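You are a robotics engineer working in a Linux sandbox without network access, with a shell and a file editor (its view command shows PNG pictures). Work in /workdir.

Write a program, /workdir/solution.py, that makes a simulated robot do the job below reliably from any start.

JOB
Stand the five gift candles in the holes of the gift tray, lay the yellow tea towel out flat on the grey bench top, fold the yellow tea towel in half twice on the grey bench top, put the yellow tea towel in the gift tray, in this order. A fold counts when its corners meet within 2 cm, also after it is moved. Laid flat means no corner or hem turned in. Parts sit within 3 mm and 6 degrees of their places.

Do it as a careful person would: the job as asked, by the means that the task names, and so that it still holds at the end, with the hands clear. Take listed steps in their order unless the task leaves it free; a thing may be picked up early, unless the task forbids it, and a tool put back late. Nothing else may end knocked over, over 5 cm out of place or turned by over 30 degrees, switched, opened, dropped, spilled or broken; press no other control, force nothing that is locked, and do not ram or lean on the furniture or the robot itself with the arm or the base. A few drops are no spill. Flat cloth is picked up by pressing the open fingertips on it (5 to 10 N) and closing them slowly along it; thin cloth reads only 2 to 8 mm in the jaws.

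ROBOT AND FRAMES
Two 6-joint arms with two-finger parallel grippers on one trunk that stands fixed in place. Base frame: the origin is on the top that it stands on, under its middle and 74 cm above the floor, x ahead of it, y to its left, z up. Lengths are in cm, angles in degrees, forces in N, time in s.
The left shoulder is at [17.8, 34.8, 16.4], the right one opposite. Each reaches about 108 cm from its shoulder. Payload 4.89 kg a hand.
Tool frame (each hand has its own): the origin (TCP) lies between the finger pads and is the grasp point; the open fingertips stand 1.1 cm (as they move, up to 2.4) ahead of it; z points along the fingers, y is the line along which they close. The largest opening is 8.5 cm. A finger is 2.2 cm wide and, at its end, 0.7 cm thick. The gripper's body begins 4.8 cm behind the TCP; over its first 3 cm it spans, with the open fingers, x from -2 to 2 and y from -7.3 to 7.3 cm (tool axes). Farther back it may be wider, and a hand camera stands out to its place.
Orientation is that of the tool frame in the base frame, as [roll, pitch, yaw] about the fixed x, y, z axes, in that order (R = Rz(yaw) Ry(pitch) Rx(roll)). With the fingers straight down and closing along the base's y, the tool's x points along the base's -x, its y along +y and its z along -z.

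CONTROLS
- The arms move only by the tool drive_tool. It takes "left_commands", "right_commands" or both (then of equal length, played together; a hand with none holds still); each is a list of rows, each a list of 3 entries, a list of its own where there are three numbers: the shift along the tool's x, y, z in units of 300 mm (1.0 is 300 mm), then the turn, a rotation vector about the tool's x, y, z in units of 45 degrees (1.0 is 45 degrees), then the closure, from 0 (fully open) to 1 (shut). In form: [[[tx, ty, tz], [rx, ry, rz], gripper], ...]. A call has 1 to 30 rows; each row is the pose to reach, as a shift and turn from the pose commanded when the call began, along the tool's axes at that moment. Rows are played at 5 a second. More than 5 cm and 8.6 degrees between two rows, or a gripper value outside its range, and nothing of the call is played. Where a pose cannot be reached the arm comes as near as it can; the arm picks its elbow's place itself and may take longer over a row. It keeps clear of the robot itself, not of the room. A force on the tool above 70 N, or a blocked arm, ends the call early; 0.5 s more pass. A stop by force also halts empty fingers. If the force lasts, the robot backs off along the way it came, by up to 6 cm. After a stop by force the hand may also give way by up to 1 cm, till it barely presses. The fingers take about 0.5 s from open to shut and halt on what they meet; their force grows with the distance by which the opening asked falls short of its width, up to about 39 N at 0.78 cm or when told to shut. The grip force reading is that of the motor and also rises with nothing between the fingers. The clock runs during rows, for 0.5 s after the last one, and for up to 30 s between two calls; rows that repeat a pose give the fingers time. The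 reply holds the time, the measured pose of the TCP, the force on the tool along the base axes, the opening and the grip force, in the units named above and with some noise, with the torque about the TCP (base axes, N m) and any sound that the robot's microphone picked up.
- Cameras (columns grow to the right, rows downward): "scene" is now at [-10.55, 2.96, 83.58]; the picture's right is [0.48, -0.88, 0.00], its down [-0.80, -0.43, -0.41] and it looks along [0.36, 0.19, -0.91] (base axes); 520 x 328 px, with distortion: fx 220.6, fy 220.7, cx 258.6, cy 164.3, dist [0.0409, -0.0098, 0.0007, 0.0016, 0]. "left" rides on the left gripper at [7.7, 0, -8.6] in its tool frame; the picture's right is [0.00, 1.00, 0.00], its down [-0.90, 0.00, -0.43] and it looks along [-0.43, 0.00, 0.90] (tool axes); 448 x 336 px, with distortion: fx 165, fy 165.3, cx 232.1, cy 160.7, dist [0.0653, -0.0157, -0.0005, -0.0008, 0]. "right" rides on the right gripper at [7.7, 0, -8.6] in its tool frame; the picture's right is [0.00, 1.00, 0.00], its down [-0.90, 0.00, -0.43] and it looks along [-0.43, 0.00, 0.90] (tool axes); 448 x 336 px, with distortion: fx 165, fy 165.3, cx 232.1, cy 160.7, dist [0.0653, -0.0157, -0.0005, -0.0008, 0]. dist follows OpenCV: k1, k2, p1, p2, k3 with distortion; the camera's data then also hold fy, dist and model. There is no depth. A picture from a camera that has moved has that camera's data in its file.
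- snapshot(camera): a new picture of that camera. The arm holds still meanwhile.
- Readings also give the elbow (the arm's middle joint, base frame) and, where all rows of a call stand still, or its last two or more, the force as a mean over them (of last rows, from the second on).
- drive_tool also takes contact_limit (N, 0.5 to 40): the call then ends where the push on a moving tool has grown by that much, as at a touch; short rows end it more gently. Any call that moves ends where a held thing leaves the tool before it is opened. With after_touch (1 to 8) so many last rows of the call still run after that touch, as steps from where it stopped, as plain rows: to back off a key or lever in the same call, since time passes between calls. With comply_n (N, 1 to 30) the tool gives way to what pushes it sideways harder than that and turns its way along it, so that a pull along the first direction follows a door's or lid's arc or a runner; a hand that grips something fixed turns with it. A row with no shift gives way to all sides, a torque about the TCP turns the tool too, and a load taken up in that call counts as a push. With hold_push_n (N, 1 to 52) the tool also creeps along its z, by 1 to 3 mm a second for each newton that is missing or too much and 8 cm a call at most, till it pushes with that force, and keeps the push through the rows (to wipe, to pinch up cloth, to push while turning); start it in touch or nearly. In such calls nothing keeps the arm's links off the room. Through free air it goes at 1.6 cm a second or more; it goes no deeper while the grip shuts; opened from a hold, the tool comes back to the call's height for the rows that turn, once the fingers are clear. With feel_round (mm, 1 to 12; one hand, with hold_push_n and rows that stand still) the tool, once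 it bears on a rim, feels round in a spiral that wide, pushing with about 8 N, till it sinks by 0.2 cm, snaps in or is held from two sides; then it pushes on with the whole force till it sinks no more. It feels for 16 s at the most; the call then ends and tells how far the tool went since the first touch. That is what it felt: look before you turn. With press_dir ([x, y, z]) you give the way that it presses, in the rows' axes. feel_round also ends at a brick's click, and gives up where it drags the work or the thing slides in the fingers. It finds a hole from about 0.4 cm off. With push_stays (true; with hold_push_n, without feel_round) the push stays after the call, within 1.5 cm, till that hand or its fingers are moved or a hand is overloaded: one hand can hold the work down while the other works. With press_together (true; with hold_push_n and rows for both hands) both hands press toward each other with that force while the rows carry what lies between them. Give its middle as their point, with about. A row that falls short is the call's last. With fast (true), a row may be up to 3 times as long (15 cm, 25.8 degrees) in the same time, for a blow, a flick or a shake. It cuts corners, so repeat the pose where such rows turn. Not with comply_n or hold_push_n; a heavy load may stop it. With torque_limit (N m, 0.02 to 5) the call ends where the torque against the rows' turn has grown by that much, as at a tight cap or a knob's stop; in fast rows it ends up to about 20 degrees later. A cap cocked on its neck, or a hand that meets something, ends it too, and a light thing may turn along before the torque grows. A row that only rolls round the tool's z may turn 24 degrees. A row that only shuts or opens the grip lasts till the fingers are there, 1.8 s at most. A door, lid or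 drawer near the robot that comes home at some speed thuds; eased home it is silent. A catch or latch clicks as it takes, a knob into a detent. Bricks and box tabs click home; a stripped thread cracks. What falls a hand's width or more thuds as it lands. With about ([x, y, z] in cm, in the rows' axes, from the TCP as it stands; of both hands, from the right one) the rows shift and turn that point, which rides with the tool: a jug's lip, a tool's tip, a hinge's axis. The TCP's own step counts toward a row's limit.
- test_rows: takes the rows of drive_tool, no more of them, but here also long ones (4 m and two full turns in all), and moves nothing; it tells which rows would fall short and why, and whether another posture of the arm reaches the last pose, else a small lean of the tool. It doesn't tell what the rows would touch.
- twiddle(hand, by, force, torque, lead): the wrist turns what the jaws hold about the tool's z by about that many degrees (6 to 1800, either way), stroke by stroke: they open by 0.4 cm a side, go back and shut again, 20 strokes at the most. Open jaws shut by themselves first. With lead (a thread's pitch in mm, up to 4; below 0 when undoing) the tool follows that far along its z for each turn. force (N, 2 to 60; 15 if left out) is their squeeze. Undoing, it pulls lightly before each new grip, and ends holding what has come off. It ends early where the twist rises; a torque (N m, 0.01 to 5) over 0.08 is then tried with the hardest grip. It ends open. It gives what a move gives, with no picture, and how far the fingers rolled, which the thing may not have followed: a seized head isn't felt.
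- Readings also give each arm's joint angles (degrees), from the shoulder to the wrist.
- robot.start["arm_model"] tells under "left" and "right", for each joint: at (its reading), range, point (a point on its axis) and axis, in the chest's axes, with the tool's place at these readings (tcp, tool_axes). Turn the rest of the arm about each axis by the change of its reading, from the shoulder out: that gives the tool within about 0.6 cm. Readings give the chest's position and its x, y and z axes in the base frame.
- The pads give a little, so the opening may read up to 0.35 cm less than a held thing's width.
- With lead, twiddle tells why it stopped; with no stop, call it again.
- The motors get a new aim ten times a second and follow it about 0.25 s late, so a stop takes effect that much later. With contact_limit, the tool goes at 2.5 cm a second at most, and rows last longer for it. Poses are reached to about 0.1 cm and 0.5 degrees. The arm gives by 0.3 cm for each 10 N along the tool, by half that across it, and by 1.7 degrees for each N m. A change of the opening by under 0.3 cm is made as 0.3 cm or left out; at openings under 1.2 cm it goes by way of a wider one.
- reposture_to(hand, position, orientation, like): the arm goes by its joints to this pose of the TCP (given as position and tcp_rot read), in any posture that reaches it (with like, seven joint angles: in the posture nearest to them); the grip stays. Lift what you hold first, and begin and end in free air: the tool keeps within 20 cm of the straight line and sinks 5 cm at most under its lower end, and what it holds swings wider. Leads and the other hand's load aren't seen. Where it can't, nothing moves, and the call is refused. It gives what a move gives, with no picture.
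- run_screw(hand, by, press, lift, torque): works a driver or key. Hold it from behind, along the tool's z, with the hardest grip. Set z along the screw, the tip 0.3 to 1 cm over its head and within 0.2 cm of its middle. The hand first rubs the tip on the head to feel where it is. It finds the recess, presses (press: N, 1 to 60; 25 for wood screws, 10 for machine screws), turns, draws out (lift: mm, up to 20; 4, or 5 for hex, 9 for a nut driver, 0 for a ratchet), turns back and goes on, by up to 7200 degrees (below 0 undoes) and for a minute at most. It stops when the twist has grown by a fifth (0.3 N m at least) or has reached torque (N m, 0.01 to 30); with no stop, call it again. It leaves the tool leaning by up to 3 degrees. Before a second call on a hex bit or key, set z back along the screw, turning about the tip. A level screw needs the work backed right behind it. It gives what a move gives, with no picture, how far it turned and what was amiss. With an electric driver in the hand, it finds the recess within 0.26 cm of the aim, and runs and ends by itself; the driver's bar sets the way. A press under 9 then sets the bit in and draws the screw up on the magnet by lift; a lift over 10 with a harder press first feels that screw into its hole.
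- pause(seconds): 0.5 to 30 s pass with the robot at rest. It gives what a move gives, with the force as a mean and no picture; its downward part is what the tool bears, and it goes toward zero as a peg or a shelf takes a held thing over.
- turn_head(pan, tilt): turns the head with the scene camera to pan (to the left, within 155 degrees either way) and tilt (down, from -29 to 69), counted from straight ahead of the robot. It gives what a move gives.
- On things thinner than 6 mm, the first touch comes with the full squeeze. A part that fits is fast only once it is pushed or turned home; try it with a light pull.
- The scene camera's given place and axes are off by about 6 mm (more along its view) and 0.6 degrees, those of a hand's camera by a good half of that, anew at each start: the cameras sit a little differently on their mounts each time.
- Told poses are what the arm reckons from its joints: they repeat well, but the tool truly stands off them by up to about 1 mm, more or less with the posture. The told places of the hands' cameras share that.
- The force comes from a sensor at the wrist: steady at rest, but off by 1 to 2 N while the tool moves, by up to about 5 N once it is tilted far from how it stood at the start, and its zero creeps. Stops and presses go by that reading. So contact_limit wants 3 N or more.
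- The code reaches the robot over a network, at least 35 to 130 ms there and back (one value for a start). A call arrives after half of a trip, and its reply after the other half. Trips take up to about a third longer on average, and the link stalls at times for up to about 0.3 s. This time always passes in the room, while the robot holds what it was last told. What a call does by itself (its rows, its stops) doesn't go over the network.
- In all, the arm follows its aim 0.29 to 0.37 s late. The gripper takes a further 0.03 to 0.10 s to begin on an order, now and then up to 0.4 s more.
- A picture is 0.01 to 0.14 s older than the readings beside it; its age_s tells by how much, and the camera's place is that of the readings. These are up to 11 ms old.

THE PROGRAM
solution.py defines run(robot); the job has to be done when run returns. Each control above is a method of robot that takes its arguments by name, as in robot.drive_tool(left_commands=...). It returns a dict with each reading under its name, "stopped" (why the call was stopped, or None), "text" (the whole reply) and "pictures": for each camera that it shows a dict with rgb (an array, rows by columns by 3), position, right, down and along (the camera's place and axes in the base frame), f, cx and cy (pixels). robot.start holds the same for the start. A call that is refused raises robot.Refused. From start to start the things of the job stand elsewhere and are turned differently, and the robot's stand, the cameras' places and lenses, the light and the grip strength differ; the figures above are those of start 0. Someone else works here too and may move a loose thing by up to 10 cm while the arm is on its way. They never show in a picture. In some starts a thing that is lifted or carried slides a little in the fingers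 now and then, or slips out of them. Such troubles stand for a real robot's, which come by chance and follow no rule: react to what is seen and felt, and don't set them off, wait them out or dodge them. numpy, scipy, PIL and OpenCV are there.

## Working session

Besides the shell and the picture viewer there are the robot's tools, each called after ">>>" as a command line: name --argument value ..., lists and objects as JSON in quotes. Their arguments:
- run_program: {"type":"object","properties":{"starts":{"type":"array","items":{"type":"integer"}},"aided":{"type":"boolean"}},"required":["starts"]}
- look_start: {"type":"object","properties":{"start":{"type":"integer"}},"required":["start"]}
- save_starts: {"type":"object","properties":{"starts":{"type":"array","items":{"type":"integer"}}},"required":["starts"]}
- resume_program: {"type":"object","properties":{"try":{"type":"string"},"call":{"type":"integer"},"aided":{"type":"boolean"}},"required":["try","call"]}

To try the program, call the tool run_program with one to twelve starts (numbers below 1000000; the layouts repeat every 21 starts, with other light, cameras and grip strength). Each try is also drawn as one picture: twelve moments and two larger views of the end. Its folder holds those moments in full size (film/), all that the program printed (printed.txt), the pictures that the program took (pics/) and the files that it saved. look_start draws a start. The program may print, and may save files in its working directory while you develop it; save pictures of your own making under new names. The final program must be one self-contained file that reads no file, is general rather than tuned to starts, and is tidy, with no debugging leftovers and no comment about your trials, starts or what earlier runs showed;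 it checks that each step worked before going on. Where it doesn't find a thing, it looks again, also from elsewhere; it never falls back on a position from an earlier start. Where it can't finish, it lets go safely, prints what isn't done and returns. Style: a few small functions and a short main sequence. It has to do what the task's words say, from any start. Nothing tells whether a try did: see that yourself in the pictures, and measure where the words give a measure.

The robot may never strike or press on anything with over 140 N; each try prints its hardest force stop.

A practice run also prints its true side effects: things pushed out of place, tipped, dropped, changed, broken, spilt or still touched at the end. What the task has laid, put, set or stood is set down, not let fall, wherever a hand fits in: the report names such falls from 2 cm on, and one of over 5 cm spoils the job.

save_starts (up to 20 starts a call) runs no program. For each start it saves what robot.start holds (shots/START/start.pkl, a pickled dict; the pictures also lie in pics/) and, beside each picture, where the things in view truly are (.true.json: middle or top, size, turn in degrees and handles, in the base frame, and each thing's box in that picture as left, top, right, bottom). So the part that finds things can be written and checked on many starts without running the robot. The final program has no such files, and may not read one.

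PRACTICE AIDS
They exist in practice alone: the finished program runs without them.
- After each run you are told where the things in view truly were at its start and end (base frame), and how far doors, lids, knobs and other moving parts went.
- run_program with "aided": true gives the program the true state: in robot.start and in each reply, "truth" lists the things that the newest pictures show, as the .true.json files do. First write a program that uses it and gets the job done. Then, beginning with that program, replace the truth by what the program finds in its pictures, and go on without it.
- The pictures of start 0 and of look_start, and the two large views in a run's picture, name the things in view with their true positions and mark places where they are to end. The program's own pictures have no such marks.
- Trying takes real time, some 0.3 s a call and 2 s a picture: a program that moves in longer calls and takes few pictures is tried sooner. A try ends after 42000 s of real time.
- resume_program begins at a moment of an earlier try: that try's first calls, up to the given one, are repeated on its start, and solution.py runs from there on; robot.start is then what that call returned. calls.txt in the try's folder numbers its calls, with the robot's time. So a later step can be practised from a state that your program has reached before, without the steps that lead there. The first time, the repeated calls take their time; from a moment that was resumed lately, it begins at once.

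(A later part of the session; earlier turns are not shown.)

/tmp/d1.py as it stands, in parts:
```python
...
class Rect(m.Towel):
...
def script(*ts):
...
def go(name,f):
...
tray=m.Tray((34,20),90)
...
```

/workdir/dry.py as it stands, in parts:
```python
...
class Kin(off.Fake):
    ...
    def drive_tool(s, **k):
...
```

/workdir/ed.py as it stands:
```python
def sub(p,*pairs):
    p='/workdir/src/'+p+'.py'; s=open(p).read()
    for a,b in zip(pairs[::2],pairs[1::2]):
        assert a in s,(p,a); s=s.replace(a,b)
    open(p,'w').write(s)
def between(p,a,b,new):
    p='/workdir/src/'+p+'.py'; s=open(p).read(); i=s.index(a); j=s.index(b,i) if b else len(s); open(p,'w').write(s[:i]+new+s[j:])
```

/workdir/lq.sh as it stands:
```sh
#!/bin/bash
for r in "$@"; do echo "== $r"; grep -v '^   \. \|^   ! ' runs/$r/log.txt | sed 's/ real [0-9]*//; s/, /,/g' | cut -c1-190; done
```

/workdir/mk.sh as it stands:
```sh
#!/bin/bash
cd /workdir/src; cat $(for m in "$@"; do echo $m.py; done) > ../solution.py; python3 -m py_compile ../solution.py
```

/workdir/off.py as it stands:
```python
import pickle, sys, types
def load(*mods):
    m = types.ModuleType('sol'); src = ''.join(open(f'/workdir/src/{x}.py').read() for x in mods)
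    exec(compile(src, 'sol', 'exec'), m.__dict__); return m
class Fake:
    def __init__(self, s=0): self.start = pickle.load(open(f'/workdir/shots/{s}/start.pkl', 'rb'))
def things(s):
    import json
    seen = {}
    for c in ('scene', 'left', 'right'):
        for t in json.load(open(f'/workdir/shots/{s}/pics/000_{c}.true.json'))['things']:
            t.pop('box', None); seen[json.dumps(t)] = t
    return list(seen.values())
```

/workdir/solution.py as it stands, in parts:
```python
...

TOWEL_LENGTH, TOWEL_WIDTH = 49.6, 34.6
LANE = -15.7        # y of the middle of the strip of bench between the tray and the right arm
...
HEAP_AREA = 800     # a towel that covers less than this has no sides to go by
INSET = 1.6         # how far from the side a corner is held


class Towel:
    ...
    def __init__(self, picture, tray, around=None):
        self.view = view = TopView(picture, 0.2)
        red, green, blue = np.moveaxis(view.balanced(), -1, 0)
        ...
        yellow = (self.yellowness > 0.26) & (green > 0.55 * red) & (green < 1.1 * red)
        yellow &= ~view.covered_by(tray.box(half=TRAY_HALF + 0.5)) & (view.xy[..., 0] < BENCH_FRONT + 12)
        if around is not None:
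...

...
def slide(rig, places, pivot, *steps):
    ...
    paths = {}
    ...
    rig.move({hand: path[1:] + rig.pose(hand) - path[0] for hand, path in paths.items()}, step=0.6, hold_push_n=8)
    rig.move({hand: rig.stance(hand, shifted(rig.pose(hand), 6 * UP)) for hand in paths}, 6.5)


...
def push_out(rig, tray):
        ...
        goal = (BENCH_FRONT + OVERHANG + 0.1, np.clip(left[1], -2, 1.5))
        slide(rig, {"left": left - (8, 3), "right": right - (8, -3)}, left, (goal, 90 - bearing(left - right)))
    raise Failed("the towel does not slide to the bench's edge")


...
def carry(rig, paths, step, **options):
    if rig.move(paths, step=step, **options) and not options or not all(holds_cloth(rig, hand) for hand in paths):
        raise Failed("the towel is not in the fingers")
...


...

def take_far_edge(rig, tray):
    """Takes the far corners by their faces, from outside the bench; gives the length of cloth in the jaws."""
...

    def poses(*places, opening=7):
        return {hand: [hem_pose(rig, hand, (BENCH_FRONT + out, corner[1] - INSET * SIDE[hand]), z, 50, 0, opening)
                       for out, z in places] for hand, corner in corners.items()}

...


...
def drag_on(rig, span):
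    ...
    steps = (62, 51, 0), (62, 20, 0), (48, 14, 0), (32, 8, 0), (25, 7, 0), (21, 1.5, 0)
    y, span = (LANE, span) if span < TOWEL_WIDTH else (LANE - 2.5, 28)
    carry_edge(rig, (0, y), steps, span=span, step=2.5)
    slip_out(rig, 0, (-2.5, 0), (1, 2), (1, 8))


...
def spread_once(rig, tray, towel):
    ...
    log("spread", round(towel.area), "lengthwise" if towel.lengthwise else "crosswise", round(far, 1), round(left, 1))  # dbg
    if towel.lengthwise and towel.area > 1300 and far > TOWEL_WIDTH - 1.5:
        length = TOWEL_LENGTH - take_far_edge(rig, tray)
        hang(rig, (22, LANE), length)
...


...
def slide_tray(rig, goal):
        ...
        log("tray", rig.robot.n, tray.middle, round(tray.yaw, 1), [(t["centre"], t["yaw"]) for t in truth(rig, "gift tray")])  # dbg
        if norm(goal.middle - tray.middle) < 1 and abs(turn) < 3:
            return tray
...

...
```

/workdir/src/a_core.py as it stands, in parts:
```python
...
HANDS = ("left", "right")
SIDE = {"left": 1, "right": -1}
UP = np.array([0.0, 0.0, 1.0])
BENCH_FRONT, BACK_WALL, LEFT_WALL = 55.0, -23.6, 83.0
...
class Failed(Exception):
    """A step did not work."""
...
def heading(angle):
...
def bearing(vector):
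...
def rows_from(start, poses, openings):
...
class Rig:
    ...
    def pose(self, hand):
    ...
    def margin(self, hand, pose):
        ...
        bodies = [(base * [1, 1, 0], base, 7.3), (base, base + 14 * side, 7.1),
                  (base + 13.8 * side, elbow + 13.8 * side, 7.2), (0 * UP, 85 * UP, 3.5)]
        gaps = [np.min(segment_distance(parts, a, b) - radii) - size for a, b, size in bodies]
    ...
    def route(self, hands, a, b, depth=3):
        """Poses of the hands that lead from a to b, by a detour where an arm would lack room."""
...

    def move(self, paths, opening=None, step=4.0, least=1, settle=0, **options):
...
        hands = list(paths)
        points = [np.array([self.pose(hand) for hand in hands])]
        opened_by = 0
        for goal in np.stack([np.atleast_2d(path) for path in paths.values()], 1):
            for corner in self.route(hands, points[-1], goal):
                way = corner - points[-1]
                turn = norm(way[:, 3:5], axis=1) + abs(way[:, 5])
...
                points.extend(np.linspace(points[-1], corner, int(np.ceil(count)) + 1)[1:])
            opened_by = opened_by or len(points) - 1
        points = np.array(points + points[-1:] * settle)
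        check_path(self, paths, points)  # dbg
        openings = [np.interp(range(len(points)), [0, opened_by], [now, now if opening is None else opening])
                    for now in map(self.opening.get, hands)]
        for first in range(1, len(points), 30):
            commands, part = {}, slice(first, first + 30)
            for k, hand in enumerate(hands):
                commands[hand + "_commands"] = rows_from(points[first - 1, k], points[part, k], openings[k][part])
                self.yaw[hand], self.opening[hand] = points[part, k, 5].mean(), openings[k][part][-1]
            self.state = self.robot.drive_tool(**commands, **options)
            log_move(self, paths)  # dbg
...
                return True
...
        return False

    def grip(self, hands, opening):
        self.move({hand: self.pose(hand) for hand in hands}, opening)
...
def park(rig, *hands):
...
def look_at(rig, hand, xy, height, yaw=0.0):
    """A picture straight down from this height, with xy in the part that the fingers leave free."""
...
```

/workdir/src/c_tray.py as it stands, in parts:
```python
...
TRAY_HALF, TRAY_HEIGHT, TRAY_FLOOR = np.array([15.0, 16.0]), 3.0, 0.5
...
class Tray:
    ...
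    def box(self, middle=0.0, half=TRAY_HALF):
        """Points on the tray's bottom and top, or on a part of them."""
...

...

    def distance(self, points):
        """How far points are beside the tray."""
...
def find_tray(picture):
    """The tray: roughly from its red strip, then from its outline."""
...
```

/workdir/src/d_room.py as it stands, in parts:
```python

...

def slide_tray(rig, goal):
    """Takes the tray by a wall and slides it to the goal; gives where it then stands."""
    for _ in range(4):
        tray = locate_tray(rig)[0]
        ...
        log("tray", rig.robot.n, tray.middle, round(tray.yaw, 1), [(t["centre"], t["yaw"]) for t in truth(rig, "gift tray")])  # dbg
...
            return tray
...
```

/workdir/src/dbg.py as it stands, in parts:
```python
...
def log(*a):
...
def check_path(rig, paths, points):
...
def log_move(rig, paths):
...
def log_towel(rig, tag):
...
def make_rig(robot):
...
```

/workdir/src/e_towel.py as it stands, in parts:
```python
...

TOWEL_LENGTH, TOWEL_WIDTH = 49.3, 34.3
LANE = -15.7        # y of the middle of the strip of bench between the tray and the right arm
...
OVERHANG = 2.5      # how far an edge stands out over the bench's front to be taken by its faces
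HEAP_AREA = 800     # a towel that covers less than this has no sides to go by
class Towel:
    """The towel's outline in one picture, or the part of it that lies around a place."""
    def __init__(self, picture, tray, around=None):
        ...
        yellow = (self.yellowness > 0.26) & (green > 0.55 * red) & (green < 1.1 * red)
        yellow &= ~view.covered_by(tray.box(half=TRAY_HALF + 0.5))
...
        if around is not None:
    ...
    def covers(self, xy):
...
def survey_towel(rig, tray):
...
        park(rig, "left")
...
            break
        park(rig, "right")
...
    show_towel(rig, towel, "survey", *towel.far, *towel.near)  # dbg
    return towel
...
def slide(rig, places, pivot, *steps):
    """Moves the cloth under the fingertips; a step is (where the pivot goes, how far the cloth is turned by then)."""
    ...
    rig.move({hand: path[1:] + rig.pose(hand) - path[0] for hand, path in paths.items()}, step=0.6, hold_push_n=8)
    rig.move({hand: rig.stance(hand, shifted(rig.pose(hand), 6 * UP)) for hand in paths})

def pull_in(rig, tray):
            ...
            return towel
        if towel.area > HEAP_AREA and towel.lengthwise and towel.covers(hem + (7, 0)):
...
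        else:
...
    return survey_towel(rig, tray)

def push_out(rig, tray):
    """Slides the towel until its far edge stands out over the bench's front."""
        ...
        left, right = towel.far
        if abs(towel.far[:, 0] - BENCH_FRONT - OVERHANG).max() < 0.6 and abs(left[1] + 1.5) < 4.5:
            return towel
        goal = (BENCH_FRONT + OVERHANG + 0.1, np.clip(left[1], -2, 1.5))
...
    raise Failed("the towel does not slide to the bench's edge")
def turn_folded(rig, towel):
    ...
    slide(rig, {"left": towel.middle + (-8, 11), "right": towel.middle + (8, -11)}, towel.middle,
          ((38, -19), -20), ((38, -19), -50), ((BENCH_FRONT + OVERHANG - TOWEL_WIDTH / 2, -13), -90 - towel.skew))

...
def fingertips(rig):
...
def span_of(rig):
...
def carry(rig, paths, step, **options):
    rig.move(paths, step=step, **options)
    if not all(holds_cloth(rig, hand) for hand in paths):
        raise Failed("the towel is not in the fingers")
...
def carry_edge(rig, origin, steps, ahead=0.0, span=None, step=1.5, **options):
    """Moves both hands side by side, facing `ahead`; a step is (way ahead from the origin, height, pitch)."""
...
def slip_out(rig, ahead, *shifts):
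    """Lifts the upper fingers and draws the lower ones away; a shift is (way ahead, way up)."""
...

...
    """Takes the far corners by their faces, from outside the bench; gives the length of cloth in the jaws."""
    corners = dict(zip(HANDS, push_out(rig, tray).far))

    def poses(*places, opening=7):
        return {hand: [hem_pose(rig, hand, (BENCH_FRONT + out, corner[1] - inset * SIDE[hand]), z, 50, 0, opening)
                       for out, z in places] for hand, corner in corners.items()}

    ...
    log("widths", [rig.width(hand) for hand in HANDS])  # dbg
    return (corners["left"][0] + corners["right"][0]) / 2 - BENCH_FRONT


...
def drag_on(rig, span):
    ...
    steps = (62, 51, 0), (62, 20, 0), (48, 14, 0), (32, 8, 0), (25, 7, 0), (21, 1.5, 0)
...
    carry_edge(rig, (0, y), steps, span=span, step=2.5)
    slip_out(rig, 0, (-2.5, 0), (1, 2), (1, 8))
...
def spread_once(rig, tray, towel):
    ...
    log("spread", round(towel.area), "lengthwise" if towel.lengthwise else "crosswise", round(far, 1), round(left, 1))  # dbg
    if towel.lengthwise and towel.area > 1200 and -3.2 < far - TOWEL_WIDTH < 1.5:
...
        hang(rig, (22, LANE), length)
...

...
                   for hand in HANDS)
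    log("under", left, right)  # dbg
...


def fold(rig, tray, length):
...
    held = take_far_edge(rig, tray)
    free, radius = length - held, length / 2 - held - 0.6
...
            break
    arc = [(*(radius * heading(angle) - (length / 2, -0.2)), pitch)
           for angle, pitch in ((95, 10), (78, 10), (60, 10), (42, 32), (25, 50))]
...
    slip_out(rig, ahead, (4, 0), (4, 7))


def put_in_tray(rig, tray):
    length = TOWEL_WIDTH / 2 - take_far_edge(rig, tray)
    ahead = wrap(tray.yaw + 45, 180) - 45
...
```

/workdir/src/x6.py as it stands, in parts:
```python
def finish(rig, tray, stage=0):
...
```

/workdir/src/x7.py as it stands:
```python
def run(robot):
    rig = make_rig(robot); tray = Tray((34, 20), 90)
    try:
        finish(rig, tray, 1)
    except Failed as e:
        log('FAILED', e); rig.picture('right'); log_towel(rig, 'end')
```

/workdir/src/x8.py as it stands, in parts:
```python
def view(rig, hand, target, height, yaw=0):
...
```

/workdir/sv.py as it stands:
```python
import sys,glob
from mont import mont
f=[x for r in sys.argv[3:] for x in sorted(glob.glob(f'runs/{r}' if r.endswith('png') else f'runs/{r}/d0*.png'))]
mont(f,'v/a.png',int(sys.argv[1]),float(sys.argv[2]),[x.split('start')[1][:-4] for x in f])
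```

View /workdir/v/a.png

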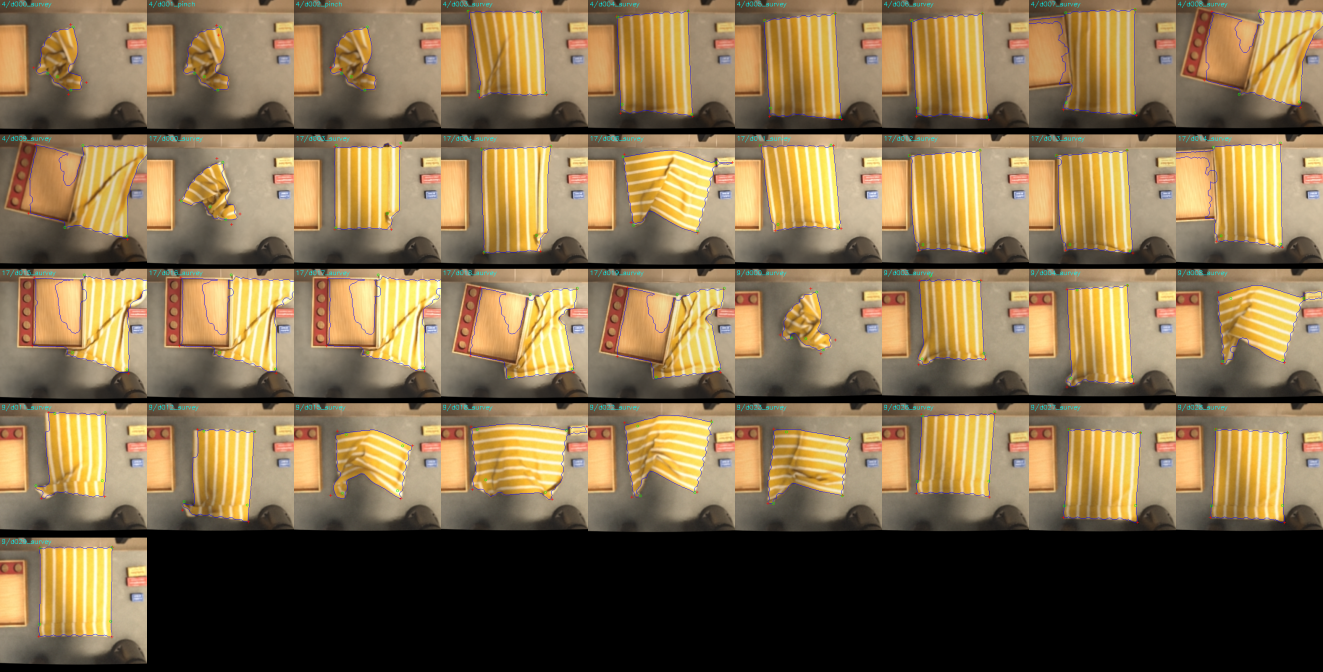

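```bash
cd /workdir && grep -h -B3 "robot's body" runs/032_start17/log.txt runs/032_start9/log.txt | grep -v "^   ! \|area\|^#" | cut -c1-150 | head -14; python3 - <<'E'
from ed import *
between('a_core','    def move(self','    def grip','''    def move(self, paths, opening=None, step=4.0, least=1, settle=0, **options):
        """Drives hands through their poses together, `step` cm a row. True if a move that feels its way was stopped."""
        hands = list(paths)
        points = [np.array([self.pose(hand) for hand in hands])]
        opened_by = 0
        for goal in np.stack([np.atleast_2d(path) for path in paths.values()], 1):
            for corner in self.route(hands, points[-1], goal):
                way = corner - points[-1]
                turn = norm(way[:, 3:5], axis=1) + abs(way[:, 5])
                count = max(least, norm(way[:, :3], axis=1).max() / step, turn.max() / 8)
                points.extend(np.linspace(points[-1], corner, int(np.ceil(count)) + 1)[1:])
            opened_by = opened_by or len(points) - 1
        points = np.array(points + points[-1:] * settle)
        check_path(self, paths, points)  # dbg
        openings = [np.interp(range(len(points)), [0, opened_by], [now, now if opening is None else opening])
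                    for now in map(self.opening.get, hands)]
        for first in range(1, len(points), 30):
            commands, part = {}, slice(first, first + 30)
            for k, hand in enumerate(hands):
                commands[hand + "_commands"] = rows_from(points[first - 1, k], points[part, k], openings[k][part])
                self.yaw[hand], self.opening[hand] = points[part, k, 5].mean(), openings[k][part][-1]
            self.state = self.robot.drive_tool(**commands, **options)
            log_move(self, paths)  # dbg
            short = max(norm((self.pose(hand) - goal)[:3]) for hand, goal in zip(hands, points[part][-1]))
            if "left the tool" in self.state["text"] and all(map(self.opening.get, hands)):
                ends = dict(zip(hands, points[-1]))     # open fingers have only brushed something
                return self.move(ends, opening, step, 1, settle, **options)
            if self.state["stopped"] and options:
                return True
            if self.state["stopped"] or "out of reach" in self.state["text"] and short > 1:
                raise Failed(self.state["stopped"] or "a pose is out of reach")
        return False

''')
sub('e_towel','49.6, 34.6','49.3, 34.3',
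'''half=TRAY_HALF + 0.5)) & (view.xy[..., 0] < BENCH_FRONT + 12)''','''half=TRAY_HALF + 0.5))
        yellow &= (view.xy[..., 0] < BENCH_FRONT + 12) & (view.xy[..., 1] > LANE - 26)''',
'''    park(rig, "left")
    towel = Towel(look_at(rig, "right", (32, LANE), 54), tray)
''','''    """The towel as seen from above; a tray that has strayed is first put back."""
    for _ in range(2):
        park(rig, "left")
        picture = look_at(rig, "right", (32, LANE), 54)
        seen = find_tray(picture)
        if seen.is_at(tray):
            break
        park(rig, "right")
        slide_tray(rig, tray)
    towel = Towel(picture, seen)
''',
'''        if towel.area > HEAP_AREA and towel.lengthwise and towel.covers(hem + (7, 0)):
            slide(rig, {"right": hem + (7, 0)}, hem, ((hem[0] - room, LANE), 0))
        else:
            slide(rig, {"right": towel.middle}, towel.middle, ((towel.middle[0] - min(room, 9), LANE), 0))
''','''        if towel.area > HEAP_AREA and towel.lengthwise and towel.covers(hem + (7, 0)):
            place, shift = hem + (7, 0), (-room, LANE - TOWEL_WIDTH / 2 - towel.near[1, 1])
        else:
            place, shift = towel.middle, (-min(room, 7), LANE - towel.middle[1])
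        slide(rig, {"right": place}, place, (place + shift, 0))
''',
'''slide(rig, {"left": left - (8, 3), "right": right - (8, -3)}, left, (goal, 90 - bearing(left - right)))''',
'''places = {"left": np.minimum(left - (8, 3), (BENCH_FRONT, -1.5)), "right": right - (8, -3)}
        slide(rig, places, left, (goal, 90 - bearing(left - right)))''',
'for hand in paths}, 6.5)','for hand in paths})',
'''    if rig.move(paths, step=step, **options) and not options or not all(''','''    rig.move(paths, step=step, **options)
    if not all(''',
'def take_far_edge(rig, tray):','def take_far_edge(rig, tray, inset=1.6):','INSET * SIDE','inset * SIDE',
'INSET = 1.6         # how far from the side a corner is held\n','',
'''towel.area > 1300 and far > TOWEL_WIDTH - 1.5:
        length = TOWEL_LENGTH - take_far_edge(rig, tray)''','''towel.area > 1200 and -3.2 < far - TOWEL_WIDTH < 1.5:
        length = TOWEL_LENGTH - take_far_edge(rig, tray, 1.8 + max(TOWEL_WIDTH - far, 0))''',
'''    y, span = (LANE, span) if span < TOWEL_WIDTH else (LANE - 2.5, 28)
''','''    y, span = (LANE, span) if span < TOWEL_WIDTH else (LANE - 1, 21)
''')
between('e_towel','def fold(','def put_in_tray','''def lower_hem(rig, tray, near):
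    """The middle of the hem that lies under the held one, and the bearing square to it."""
    left, right = (Towel(rig.picture(hand), tray, near + (0, SIDE[hand] * span_of(rig) / 2)).corner(45 * SIDE[hand])
                   for hand in HANDS)
    log("under", left, right)  # dbg
    return (left + right) / 2, bearing(left - right) - 90


def fold(rig, tray, length):
    """Takes up the far edge, draws the other on over the bench's front, and lays the first back on it."""
    held = take_far_edge(rig, tray)
    free, radius = length - held, length / 2 - held - 0.6
    hem = np.array([BENCH_FRONT, fingertips(rig)[:, 1].mean()])
    carry_edge(rig, hem, [(1.5, 6, 40), (4.5, free - 12, 0), (5.5, free + 1, 0), (5.5, free - 6, 0)], step=2)
    for way in np.arange(0, 9, 2.5) + 2.1 * np.sqrt(free):
        carry_edge(rig, (BENCH_FRONT, hem[1]), [(-way, free - 4, 0)], step=1.2)
        hem, ahead = lower_hem(rig, tray, np.array([BENCH_FRONT - 5, hem[1]]))
        if hem[0] < BENCH_FRONT - 2:
            break
    arc = [(*(radius * heading(angle) - (length / 2, -0.2)), pitch)
           for angle, pitch in ((95, 10), (78, 10), (60, 10), (42, 32), (25, 50))]
    carry_edge(rig, hem, arc[:3], ahead, step=1.2)
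    hem, ahead = lower_hem(rig, tray, hem)
    carry_edge(rig, hem, [*arc[3:], (-held - 1, 1.4, 50)], ahead, step=1.2)
    slip_out(rig, ahead, (4, 0), (4, 7))


''')
s=open('src/f_main.py').read()
s=s.replace('\n\n# ---------------------------------------------------------------- making room\n\n','\n\n# ---------------------------------------------------------------- making room for the towel\n\n').replace('if norm(goal.middle - tray.middle) < 1 and abs(turn) < 3:','if tray.is_at(goal, 1):')
open('src/d_room.py','w').write(s); open('src/f_main.py','w').write('')
sub('c_tray','''    def distance(self''','''    def is_at(self, other, within=2.0):
        return norm(self.box() - other.box(), axis=1).max() < within

    def distance(self''')
E
sed -i "s/'e_towel','f_main'/'d_room','e_towel'/" /tmp/d1.py; cat > /tmp/k3.py <<'E'
import sys,os,glob,json,time; sys.path.insert(0,'/workdir'); sys.path.insert(0,'/workdir/src'); os.chdir('/tmp')
import off,cam,numpy as np
m=off.load('a_core','dbg','b_vision','c_tray'); m.log=lambda *a:None
np.set_printoptions(precision=1,suppress=True,linewidth=200)
for r,t in ((0,(36.4,19.9,90.7)),(1,(36.8,19.9,-90)),(9,(36,21,1.2)),(11,(36.8,21,-.4))):
    T=m.Tray(t[:2],t[2]); e=[]; t0=time.time()
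    for f in sorted(glob.glob(f'/workdir/runs/032_start{r}/pics/*right.png')):
        p=cam.load(f)
        if abs(p['position'][2]-54)<1 and abs(p['position'][1]+15.7)<1:
            try: e.append(np.linalg.norm(m.find_tray(p).box()-T.box(),axis=1).max())
            except m.Failed: e.append(-1)
    print(r,np.array(e),round((time.time()-t0)/len(e),2))
E
python3 /tmp/k3.py
```

```text
   . 66 t=157.0 left [ 7.69 -3.81 10.87 41.57  1.6   2.42] F [0.3, -0.2, 0.3] w 4.6 0.0
   . 67 t=158.3 left [ 7.74 -3.74  5.54 42.26  1.81  2.34] F [-0.1, -0.8, 0.6] w 4.6 0.0
   !! left hand out of reach, approached as far as the arm can: row 3 (row 3: the arm would meet the robot's body; short by 0.5 cm and 0.0 degrees)
   . 68 t=159.2 left [ 7.73 -3.74  5.55 42.16  1.91  2.38] F [0.4, -0.5, 0.8] w 4.6 0.0
   !! left hand out of reach, approached as far as the arm can: row 1 (row 1: the arm would meet the robot's body; short by 0.0 cm and 0.0 degrees)
   . 69 t=160.7 left [ 7.54 -3.85  5.46 42.16  1.91  2.38] F [0.2, -0.6, 1.1] w 4.32 0.1
   !! left hand out of reach, approached as far as the arm can: row 1 (row 1: the arm would meet the robot's body; short by 0.1 cm and 0.0 degrees)
--
   . 71 t=162.7 left [  7.12  -2.49   3.45  35.9  -20.82 -29.65] F [1.5, -1.0, -0.1] w 1.2 0.0
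   !! left hand out of reach, approached as far as the arm can: row 1 (row 1: the arm would meet the robot's body; short by 1.6 cm and 3.0 degrees)
0 [0.4 0.4 0.4 0.5 0.3 0.4 0.4 0.4 0.4 0.4 0.4 0.5 0.4 0.4 0.4 0.4 0.4 0.4] 0.21
1 [0.6 0.6 0.7 0.6 0.5 0.6 0.6 0.6 0.6 0.5 0.6 0.6 0.6 0.6 0.6 0.5 0.6] 0.21
9 [0.4 0.3 0.4 0.4 0.4 0.3 0.3 0.3 0.4 0.4 0.4 0.4 0.3 0.3 0.3 0.4 0.4 0.4 0.3 0.4 0.3 0.3 0.4 0.3 0.4] 0.21
11 [0.6 0.6 0.5 0.5 0.6 0.5 0.6 0.6 0.6 0.5 0.6 0.6 0.6 0.6 0.6] 0.21
```

```bash
cd /workdir && python3 - <<'E'
from ed import *
sub('a_core','(0 * UP, 85 * UP, 3.5)]','(0 * UP, 2 * UP, 5.2), (0 * UP, 85 * UP, 3.5)]')
E
cat > mkr.py <<'E'
"""Builds a resume experiment: mkr.py stage run..."""
import sys,json,glob,os
M={}
for r in sys.argv[2:]:
    f=json.load(open(sorted(glob.glob(f'runs/{r}/pics/*left.json'))[0]))
    M[round(f['cx'],1),round(f['cy'],1)]=eval([l for l in open(f'runs/{r}/log.txt') if l.startswith('mount')][0][6:])
open('src/x7.py','w').write(f'''def run(robot):
    rig = make_rig(robot); p = rig.picture('left')
    rig.mount = {{h: np.array(m) for h, m in {M}[round(p['cx'], 1), round(p['cy'], 1)].items()}}; log('mount', {{h: m.tolist() for h, m in rig.mount.items()}})
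    try:
        finish(rig, find_tray(look_at(rig, "right", (32, LANE), 54)), {sys.argv[1]})
    except Failed as e:
        log('FAILED', e); rig.picture('right'); log_towel(rig, 'end')
''')
os.system('./mk.sh a_core dbg b_vision c_tray d_candle d_handle d_room e_towel f_main x6 x7')
E
python3 /tmp/d1.py | head -12; python3 mkr.py 1 032_start0 032_start11
```

```text
[ 52.   -3.3   2.5  -0.    0.  180. ]
[ 9.4 -3.3  2.5 30.   0.   0. ]
spread
[ 51.6   0.7   2.5  -0.    0.  180. ]
[19.   0.7  2.5  0.   0.   0. ]
spread
[ 47.    0.7   2.5  -0.    0.  180. ]
[19.   0.7  2.5  0.   0.   0. ]
spread
pull
face
turn
```

>>> resume_program --try "032_start0" --call 120 --aided true

```text
start 0: the program ran to its end; ended at 350 s after 37 calls; force stops 0; side effects: none; picture: runs/033_start0/film.png
truly, at the start (base frame, cm): gift tray middle [33.3, 18.9, 1.5], turned 99.0 degrees; gift candle middle [47.7, 43.4, 3.5], turned -168.0 degrees; gift candle middle [39.5, 46.7, 3.5], turned 89.0 degrees; gift candle middle [18.2, 48.7, 3.5], turned 90.0 degrees; gift candle middle [29.9, 45.8, 3.5], turned -149.0 degrees; gift candle middle [20.6, 40.1, 2.6], turned 84.0 degrees; yellow tea towel middle [34.6, -14.5, 1.9], its own corners [[24.3, -20.6, 0.1], [30.4, -13.4, 0.1], [32.1, -1.0, 4.6], [46.0, -18.6, 0.1]], 22% lying open; grey bench top top [15.7, -10.4, 0.0], turned -90.0 degrees; gift tray top [33.8, 16.0, 0.5], turned 99.0 degrees; green t-shirt middle [15.7, 69.3, 3.6], its own corners (two of the hem, then the upper outer ends) [[23.6, 69.0, 0.3], [16.1, 67.1, 0.2], [13.8, 79.3, 0.1], [21.6, 62.2, 0.3]], the middle of its top edge [6.3, 74.6, 0.2], 18% lying open; candle board middle [32.7, 46.9, 0.5], turned 89.0 degrees; tealight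 pack middle [49.2, -46.8, 1.0], turned 93.0 degrees; birthday candle pack middle [41.4, -46.8, 0.9], turned 93.0 degrees; matchbox middle [33.8, -46.8, 0.8], turned 93.0 degrees
truly, at the end (base frame, cm): gift tray middle [36.4, 19.9, 1.5], turned 91.0 degrees; gift candle middle [47.7, 43.4, 3.5], turned -168.0 degrees; gift candle middle [39.5, 46.7, 3.5], turned 89.0 degrees; gift candle middle [18.2, 48.7, 3.5], turned 90.0 degrees; gift candle middle [29.9, 45.8, 3.5], turned -149.0 degrees; yellow tea towel middle [35.4, -15.4, -0.1], its own corners [[57.2, -33.4, -3.3], [57.1, 0.7, -4.4], [11.7, 2.1, 0.1], [10.6, -31.8, 0.1]], 93% lying open; grey bench top top [15.7, -10.4, 0.0], turned -90.0 degrees; gift tray top [36.5, 17.0, 0.5], turned 91.0 degrees; tealight pack middle [49.2, -46.8, 1.0], turned 93.0 degrees; birthday candle pack middle [41.4, -46.8, 0.9], turned 93.0 degrees; matchbox middle [33.8, -46.8, 0.8], turned 93.0 degrees; green mailer right inner wall middle [39.5, -58.6, 0.2], turned to 0.0 degrees (shut 90.0, open 0.0)
truly, parts that move: green mailer right inner wall turns from 90 (shut) to 0 (open) degrees: 0 at the start, 0 to 0 on the way, 0 at the end; green mailer right wall top turns from 90 (shut) to 0 (open) degrees: 0 at the start, 0 to 0 on the way, 0 at the end; green mailer right front ear turns from 90 (shut) to 0 (open) degrees: -0 at the start, -0 to -0 on the way, -0 at the end; green mailer right outer wall turns from 90 (shut) to 0 (open) degrees: -0 at the start, -0 to -0 on the way, -0 at the end; green mailer right back ear turns from 90 (shut) to 0 (open) degrees: 0 at the start, 0 to 0 on the way, 0 at the end
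```

```bash
cd /workdir; ./lq.sh $(ls runs | tail -1) | grep -v "area\|contrast\|mount" | cut -c1-150; python3 sv.py 5 0.7 $(ls runs | tail -1)
```

```text
== 033_start0
# survey call 6 t 286.5 [[55.2,-32.4,0.3],[54.8,1.6,0.1],[5.8,1.4,0.1],[6.0,-32.9,0.1]] 0.99 0.9
   !! stopped in row 2 (right hand): the held thing left the tool; the commanded pose is now the measured one
# survey call 15 t 304.8 [[57.9,-33.1,-0.7],[57.4,0.9,-0.7],[8.4,0.5,0.1],[8.5,-33.5,0.1]] 0.99 0.7
# survey call 23 t 320.6 [[58.2,-33.0,-1.2],[57.7,1.0,-1.5],[9.3,0.8,0.1],[9.2,-33.2,0.1]] 0.99 0.7
# survey call 31 t 338.2 [[58.2,-33.2,-1.9],[56.9,0.9,-3.2],[10.2,1.2,0.1],[9.8,-32.7,0.1]] 0.96 0.7
FAILED the towel does not slide to the bench's edge
# end call 37 t 349.4 [[57.2,-33.4,-3.3],[57.1,0.7,-4.4],[11.7,2.1,0.1],[10.6,-31.8,0.1]] 0.93 0.7
```

View /workdir/v/a.png

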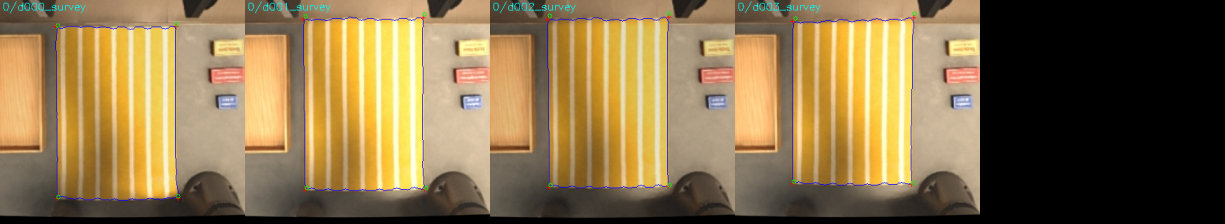

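```bash
cd /workdir && python3 - <<'E'
from ed import *
sub('e_towel','if abs(towel.far[:, 0] - BENCH_FRONT - OVERHANG).max() < 0.6 and','if abs(towel.far[:, 0] - BENCH_FRONT - OVERHANG + 0.3).max() < 0.9 and',
'def take_far_edge(rig, tray, inset=1.6):','def take_far_edge(rig, tray, length, inset=1.6):',
'gives the length of cloth in the jaws."""\n    corners = dict(zip(HANDS, push_out(rig, tray).far))\n','gives the length left outside the jaws."""\n    towel = push_out(rig, tray)\n',
'for hand, corner in corners.items()}','for hand, corner in zip(HANDS, towel.far)}',
'    return (corners["left"][0] + corners["right"][0]) / 2 - BENCH_FRONT\n','    return np.clip(BENCH_FRONT + 0.25 - towel.near[:, 0].mean(), length - 3.2, length - 1.2)\n',
'TOWEL_LENGTH - take_far_edge(rig, tray, ','take_far_edge(rig, tray, TOWEL_LENGTH, ',
'''    held = take_far_edge(rig, tray)
    free, radius = length - held, length / 2 - held - 0.6
''','''    free = take_far_edge(rig, tray, length)
    held, radius = length - free, free - length / 2 - 0.6
    log("held", round(held, 2))  # dbg
''','TOWEL_WIDTH / 2 - take_far_edge(rig, tray)','take_far_edge(rig, tray, TOWEL_WIDTH / 2)',
'((BENCH_FRONT + OVERHANG - TOWEL_WIDTH / 2, -13)','((BENCH_FRONT - TOWEL_WIDTH / 2, -13)')
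E
python3 mkr.py 1 032_start0 032_start11
```

```text
(no output)
```

>>> resume_program --try "032_start0" --call 120 --aided true

```text
start 0: the program ran to its end; ended at 513 s after 100 calls; force stops 0; side effects: none; picture: runs/034_start0/film.png
truly, at the start (base frame, cm): gift tray middle [33.3, 18.9, 1.5], turned 99.0 degrees; gift candle middle [47.7, 43.4, 3.5], turned -168.0 degrees; gift candle middle [39.5, 46.7, 3.5], turned 89.0 degrees; gift candle middle [18.2, 48.7, 3.5], turned 90.0 degrees; gift candle middle [29.9, 45.8, 3.5], turned -149.0 degrees; gift candle middle [20.6, 40.1, 2.6], turned 84.0 degrees; yellow tea towel middle [34.6, -14.5, 1.9], its own corners [[24.3, -20.6, 0.1], [30.4, -13.4, 0.1], [32.1, -1.0, 4.6], [46.0, -18.6, 0.1]], 22% lying open; grey bench top top [15.7, -10.4, 0.0], turned -90.0 degrees; gift tray top [33.8, 16.0, 0.5], turned 99.0 degrees; green t-shirt middle [15.7, 69.3, 3.6], its own corners (two of the hem, then the upper outer ends) [[23.6, 69.0, 0.3], [16.1, 67.1, 0.2], [13.8, 79.3, 0.1], [21.6, 62.2, 0.3]], the middle of its top edge [6.3, 74.6, 0.2], 18% lying open; candle board middle [32.7, 46.9, 0.5], turned 89.0 degrees; tealight pack middle [49.2, -46.8, 1.0], turned 93.0 degrees; birthday candle pack middle [41.4, -46.8, 0.9], turned 93.0 degrees; matchbox middle [33.8, -46.8, 0.8], turned 93.0 degrees
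truly, at the end (base frame, cm): gift tray middle [36.4, 19.9, 1.5], turned 91.0 degrees; gift candle middle [47.7, 43.4, 3.5], turned -168.0 degrees; gift candle middle [39.5, 46.7, 3.5], turned 89.0 degrees; gift candle middle [18.2, 48.7, 3.5], turned 90.0 degrees; gift candle middle [29.9, 45.8, 3.5], turned -149.0 degrees; gift candle middle [20.6, 40.1, 2.6], turned 84.0 degrees; yellow tea towel middle [35.5, 18.5, 1.0], its own corners [[23.0, 9.7, 0.6], [25.7, 9.7, 0.9], [25.4, 9.7, 0.7], [27.2, 9.2, 0.7]], 27% lying open; grey bench top top [15.7, -10.4, 0.0], turned -90.0 degrees; gift tray top [36.5, 17.0, 0.5], turned 91.0 degrees; tealight pack middle [49.2, -46.8, 1.0], turned 93.0 degrees; birthday candle pack middle [41.4, -46.8, 0.9], turned 93.0 degrees; green mailer right inner wall middle [39.5, -58.6, 0.2], turned to 0.0 degrees (shut 90.0, open 0.0); green mailer right wall top middle [39.5, -62.1, 0.2], turned to 0.0 degrees (shut 90.0, open 0.0); matchbox middle [33.8, -46.8, 0.8], turned 93.0 degrees; green mailer right front ear middle [48.6, -66.7, 0.2], turned to -0.0 degrees (shut 90.0, open 0.0); green mailer right outer wall middle [39.5, -65.7, 0.2], turned to -0.0 degrees (shut 90.0, open 0.0)
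truly, parts that move: green mailer right inner wall turns from 90 (shut) to 0 (open) degrees: 0 at the start, 0 to 0 on the way, 0 at the end; green mailer right wall top turns from 90 (shut) to 0 (open) degrees: 0 at the start, 0 to 0 on the way, 0 at the end; green mailer right outer wall turns from 90 (shut) to 0 (open) degrees: -0 at the start, -0 to -0 on the way, -0 at the end; green mailer right front ear turns from 90 (shut) to 0 (open) degrees: -0 at the start, -0 to -0 on the way, -0 at the end; green mailer right back ear turns from 90 (shut) to 0 (open) degrees: 0 at the start, 0 to 0 on the way, 0 at the end; green mailer right lid wing turns from 90 (shut) to 0 (open) degrees: 0 at the start, 0 to 0 on the way, 0 at the end; green mailer back wall turns from 90 (shut) to 0 (open) degrees: -0 at the start, -0 to -0 on the way, -0 at the end
```

```bash
cd /workdir; ./lq.sh $(ls runs | tail -1) | grep -v "area\|contrast\|mount" | cut -c1-150; python3 sv.py 5 0.75 $(ls runs | tail -1)
```

```text
== 034_start0
# survey call 6 t 286.5 [[55.2,-32.4,0.3],[54.8,1.6,0.1],[5.8,1.4,0.1],[6.0,-32.9,0.1]] 0.99 0.9
# survey call 14 t 303.2 [[57.9,-33.0,-0.6],[57.4,0.9,-0.7],[8.4,0.6,0.1],[8.5,-33.4,0.1]] 1.0 0.7
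widths [0.16,0.16]
held 2.04
# carry call 20 t 325.4 [[40.6,-32.7,46.2],[40.6,0.7,45.9],[47.3,0.5,0.1],[47.3,-33.3,0.1]] 0.17 46.2
under [47.2  1.4] [ 46.8 -34. ]
# carry call 25 t 335.0 [[33.6,-33.2,22.2],[34.1,0.4,21.8],[47.3,0.5,0.1],[47.2,-33.3,0.2]] 0.47 22.2
under [47.4  1.2] [ 46.6 -33.8]
# carry call 29 t 340.5 [[45.8,-33.3,3.3],[46.3,0.2,3.1],[46.8,0.6,0.1],[47.2,-33.3,0.2]] 0.47 3.3
# slip_out call 32 t 345.0 [[48.2,-32.7,0.4],[47.1,0.8,0.4],[46.9,0.7,0.1],[47.2,-33.3,0.1]] 0.47 3.0
STAGE fold1 32
# survey call 35 t 354.5 [[48.2,-32.7,0.4],[47.1,0.8,0.4],[46.9,0.7,0.1],[47.2,-33.3,0.1]] 0.47 3.0
misfit [-1.65 -1.25  0.5   0.51] [0.85 0.9  0.57 0.29] -0.92
   !! stopped in row 2 (left hand): the held thing left the tool; the commanded pose is now the measured one
# survey call 45 t 382.8 [[20.9,-25.7,0.4],[54.9,-24.4,0.4],[54.8,-24.2,0.1],[20.4,-24.9,0.1]] 0.47 2.5
# survey call 53 t 401.8 [[23.9,-25.5,0.4],[57.9,-24.4,0.2],[57.6,-24.2,-0.6],[23.4,-24.6,0.1]] 0.47 2.3
widths [0.24,0.24]
held 1.55
# carry call 59 t 422.1 [[47.1,-28.6,0.1],[42.9,-24.2,31.7],[43.0,-23.7,31.6],[48.1,-24.6,0.1]] 0.1 31.7
under [48.4 -1.8] [ 47.2 -28.8]
# carry call 63 t 428.5 [[47.5,-28.7,0.1],[38.2,-26.0,16.1],[38.3,-25.5,16.0],[48.3,-24.8,0.1]] 0.26 16.1
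under [47.8 -2. ] [ 47.4 -29. ]
# carry call 67 t 432.8 [[47.5,-28.7,0.1],[47.1,-26.5,3.5],[47.0,-26.1,3.2],[48.3,-24.8,0.2]] 0.25 3.5
# slip_out call 70 t 437.2 [[47.5,-28.7,0.1],[48.5,-26.7,0.6],[48.4,-26.3,0.4],[48.3,-24.8,0.2]] 0.25 2.9
STAGE fold2 70
# survey call 73 t 446.8 [[47.5,-28.7,0.1],[48.5,-26.7,0.6],[48.4,-26.3,0.4],[48.3,-24.8,0.2]] 0.25 2.9
misfit [-0.04 -0.85  1.76  1.22] [1.63 0.95 0.55 0.8 ] -0.26
# survey call 76 t 450.3 [[47.5,-28.7,0.1],[48.5,-26.7,0.6],[48.4,-26.3,0.4],[48.3,-24.8,0.2]] 0.25 2.9
# survey call 84 t 469.5 [[57.5,-29.0,-0.2],[58.3,-27.0,0.3],[58.2,-26.9,-0.3],[58.1,-25.1,-0.2]] 0.26 3.0
widths [0.44,0.32]
# carry call 90 t 488.4 [[34.1,-7.0,24.4],[35.8,-5.9,25.4],[36.1,-5.6,25.2],[37.3,-4.6,24.5]] 0.1 25.4
# carry call 92 t 494.5 [[23.3,25.0,19.1],[25.4,24.6,20.0],[25.8,24.6,19.8],[27.4,24.3,19.0]] 0.1 20.0
# carry call 94 t 498.6 [[23.4,11.9,4.1],[25.5,11.5,5.1],[25.9,11.5,4.9],[27.4,11.1,4.0]] 0.24 5.4
# slip_out call 97 t 503.4 [[23.0,9.7,0.6],[25.7,9.7,0.9],[25.4,9.7,0.7],[27.2,9.2,0.7]] 0.27 3.5
# STAGE tray call 100 t 512.9 [[23.0,9.7,0.6],[25.7,9.7,0.9],[25.4,9.7,0.7],[27.2,9.2,0.7]] 0.27 3.5
```

View /workdir/v/a.png

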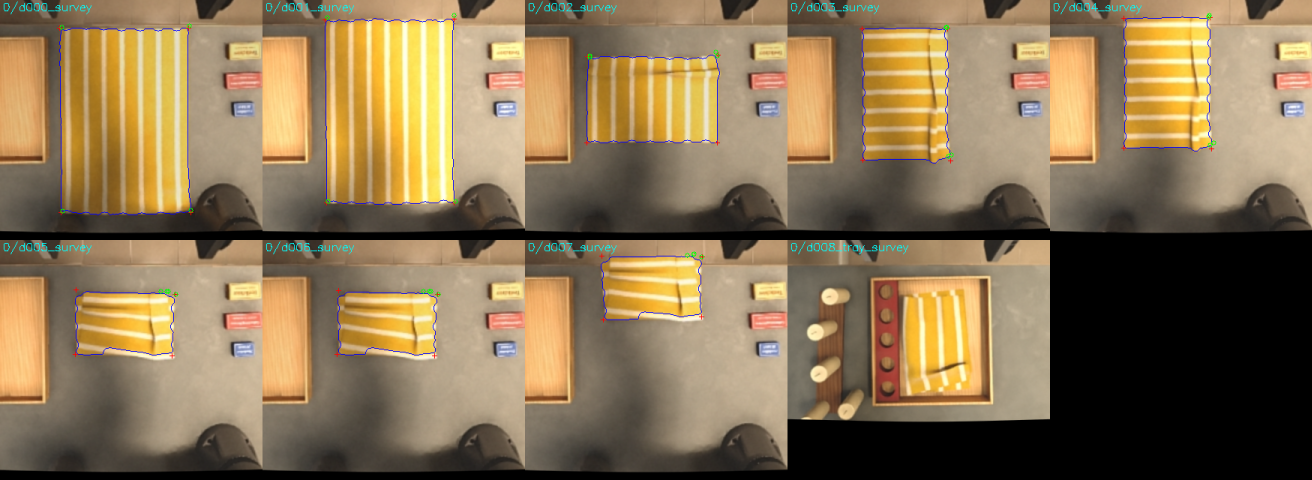

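```bash
cd /workdir && python3 - <<'E'
from ed import *
sub('e_towel','''           for angle, pitch in ((95, 10), (78, 10), (60, 10), (42, 32), (25, 50))]
    carry_edge(rig, hem, arc[:3], ahead, step=1.2)
''','''           for angle, pitch in ((75, 10), (60, 10), (42, 32), (25, 50))]
    carry_edge(rig, hem, [(-length / 2 - 2.5, radius - 3.5, 10), *arc[:2]], ahead, step=1.2)
''','*arc[3:]','*arc[2:]','2.1 * np.sqrt','2 * np.sqrt','BENCH_FRONT + 0.25 - towel.near','BENCH_FRONT - 0.3 - towel.near')
E
cat >> /tmp/d1.py <<'E'
    m.lower_hem=lambda rig,tray,near:(np.array([47.,near[1]]),0)
    script(Rect(8,57.3,-33.5,.8)); go('fold',lambda r:m.fold(r,tray,49.3))
    script(Rect(8,57.3,-37.5,-3.2)); go('fold',lambda r:m.fold(r,tray,49.3))
E
python3 /tmp/d1.py | tail -5; python3 mkr.py 1 032_start0 032_start11
```

```text
  gap ((np.float64(3.4), 'w1', 'w2'), [[48.0, 31.0, 18.0, 0.0, -30.0, -180.0], [26.0, 31.0, 18.0, 0.0, -30.0, 0.0]])
put (34, 21, 0)
put (37, 21, 180)
fold
fold
```

>>> resume_program --try "032_start0" --call 120 --aided true

```text
start 0: the program ran to its end; ended at 511 s after 100 calls; force stops 0; side effects: none; picture: runs/035_start0/film.png
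truly, at the start (base frame, cm): gift tray middle [33.3, 18.9, 1.5], turned 99.0 degrees; gift candle middle [47.7, 43.4, 3.5], turned -168.0 degrees; gift candle middle [39.5, 46.7, 3.5], turned 89.0 degrees; gift candle middle [18.2, 48.7, 3.5], turned 90.0 degrees; gift candle middle [29.9, 45.8, 3.5], turned -149.0 degrees; gift candle middle [20.6, 40.1, 2.6], turned 84.0 degrees; yellow tea towel middle [34.6, -14.5, 1.9], its own corners [[24.3, -20.6, 0.1], [30.4, -13.4, 0.1], [32.1, -1.0, 4.6], [46.0, -18.6, 0.1]], 22% lying open; grey bench top top [15.7, -10.4, 0.0], turned -90.0 degrees; gift tray top [33.8, 16.0, 0.5], turned 99.0 degrees; green t-shirt middle [15.7, 69.3, 3.6], its own corners (two of the hem, then the upper outer ends) [[23.6, 69.0, 0.3], [16.1, 67.1, 0.2], [13.8, 79.3, 0.1], [21.6, 62.2, 0.3]], the middle of its top edge [6.3, 74.6, 0.2], 18% lying open; candle board middle [32.7, 46.9, 0.5], turned 89.0 degrees; tealight pack middle [49.2, -46.8, 1.0], turned 93.0 degrees; birthday candle pack middle [41.4, -46.8, 0.9], turned 93.0 degrees; matchbox middle [33.8, -46.8, 0.8], turned 93.0 degrees
truly, at the end (base frame, cm): gift tray middle [36.4, 19.9, 1.5], turned 91.0 degrees; gift candle middle [47.7, 43.4, 3.5], turned -168.0 degrees; gift candle middle [39.5, 46.7, 3.5], turned 89.0 degrees; gift candle middle [18.2, 48.7, 3.5], turned 90.0 degrees; gift candle middle [29.9, 45.8, 3.5], turned -149.0 degrees; gift candle middle [20.6, 40.1, 2.6], turned 84.0 degrees; yellow tea towel middle [35.4, 18.9, 0.9], its own corners [[23.8, 11.2, 0.6], [23.6, 10.5, 1.0], [24.1, 10.3, 0.8], [24.3, 10.5, 0.6]], 25% lying open; grey bench top top [15.7, -10.4, 0.0], turned -90.0 degrees; gift tray top [36.5, 17.0, 0.5], turned 91.0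 degrees; tealight pack middle [49.2, -46.8, 1.0], turned 93.0 degrees; birthday candle pack middle [41.4, -46.8, 0.9], turned 93.0 degrees; green mailer right inner wall middle [39.5, -58.6, 0.2], turned to 0.0 degrees (shut 90.0, open 0.0); green mailer right wall top middle [39.5, -62.1, 0.2], turned to 0.0 degrees (shut 90.0, open 0.0); matchbox middle [33.8, -46.8, 0.8], turned 93.0 degrees; green mailer right front ear middle [48.6, -66.7, 0.2], turned to -0.0 degrees (shut 90.0, open 0.0); green mailer right outer wall middle [39.5, -65.7, 0.2], turned to -0.0 degrees (shut 90.0, open 0.0)
truly, parts that move: green mailer right inner wall turns from 90 (shut) to 0 (open) degrees: 0 at the start, 0 to 0 on the way, 0 at the end; green mailer right wall top turns from 90 (shut) to 0 (open) degrees: 0 at the start, 0 to 0 on the way, 0 at the end; green mailer right outer wall turns from 90 (shut) to 0 (open) degrees: -0 at the start, -0 to -0 on the way, -0 at the end; green mailer right front ear turns from 90 (shut) to 0 (open) degrees: -0 at the start, -0 to -0 on the way, -0 at the end; green mailer right back ear turns from 90 (shut) to 0 (open) degrees: 0 at the start, 0 to 0 on the way, 0 at the end; green mailer right lid wing turns from 90 (shut) to 0 (open) degrees: 0 at the start, 0 to 0 on the way, 0 at the end; green mailer back wall turns from 90 (shut) to 0 (open) degrees: -0 at the start, -0 to -0 on the way, -0 at the end
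```

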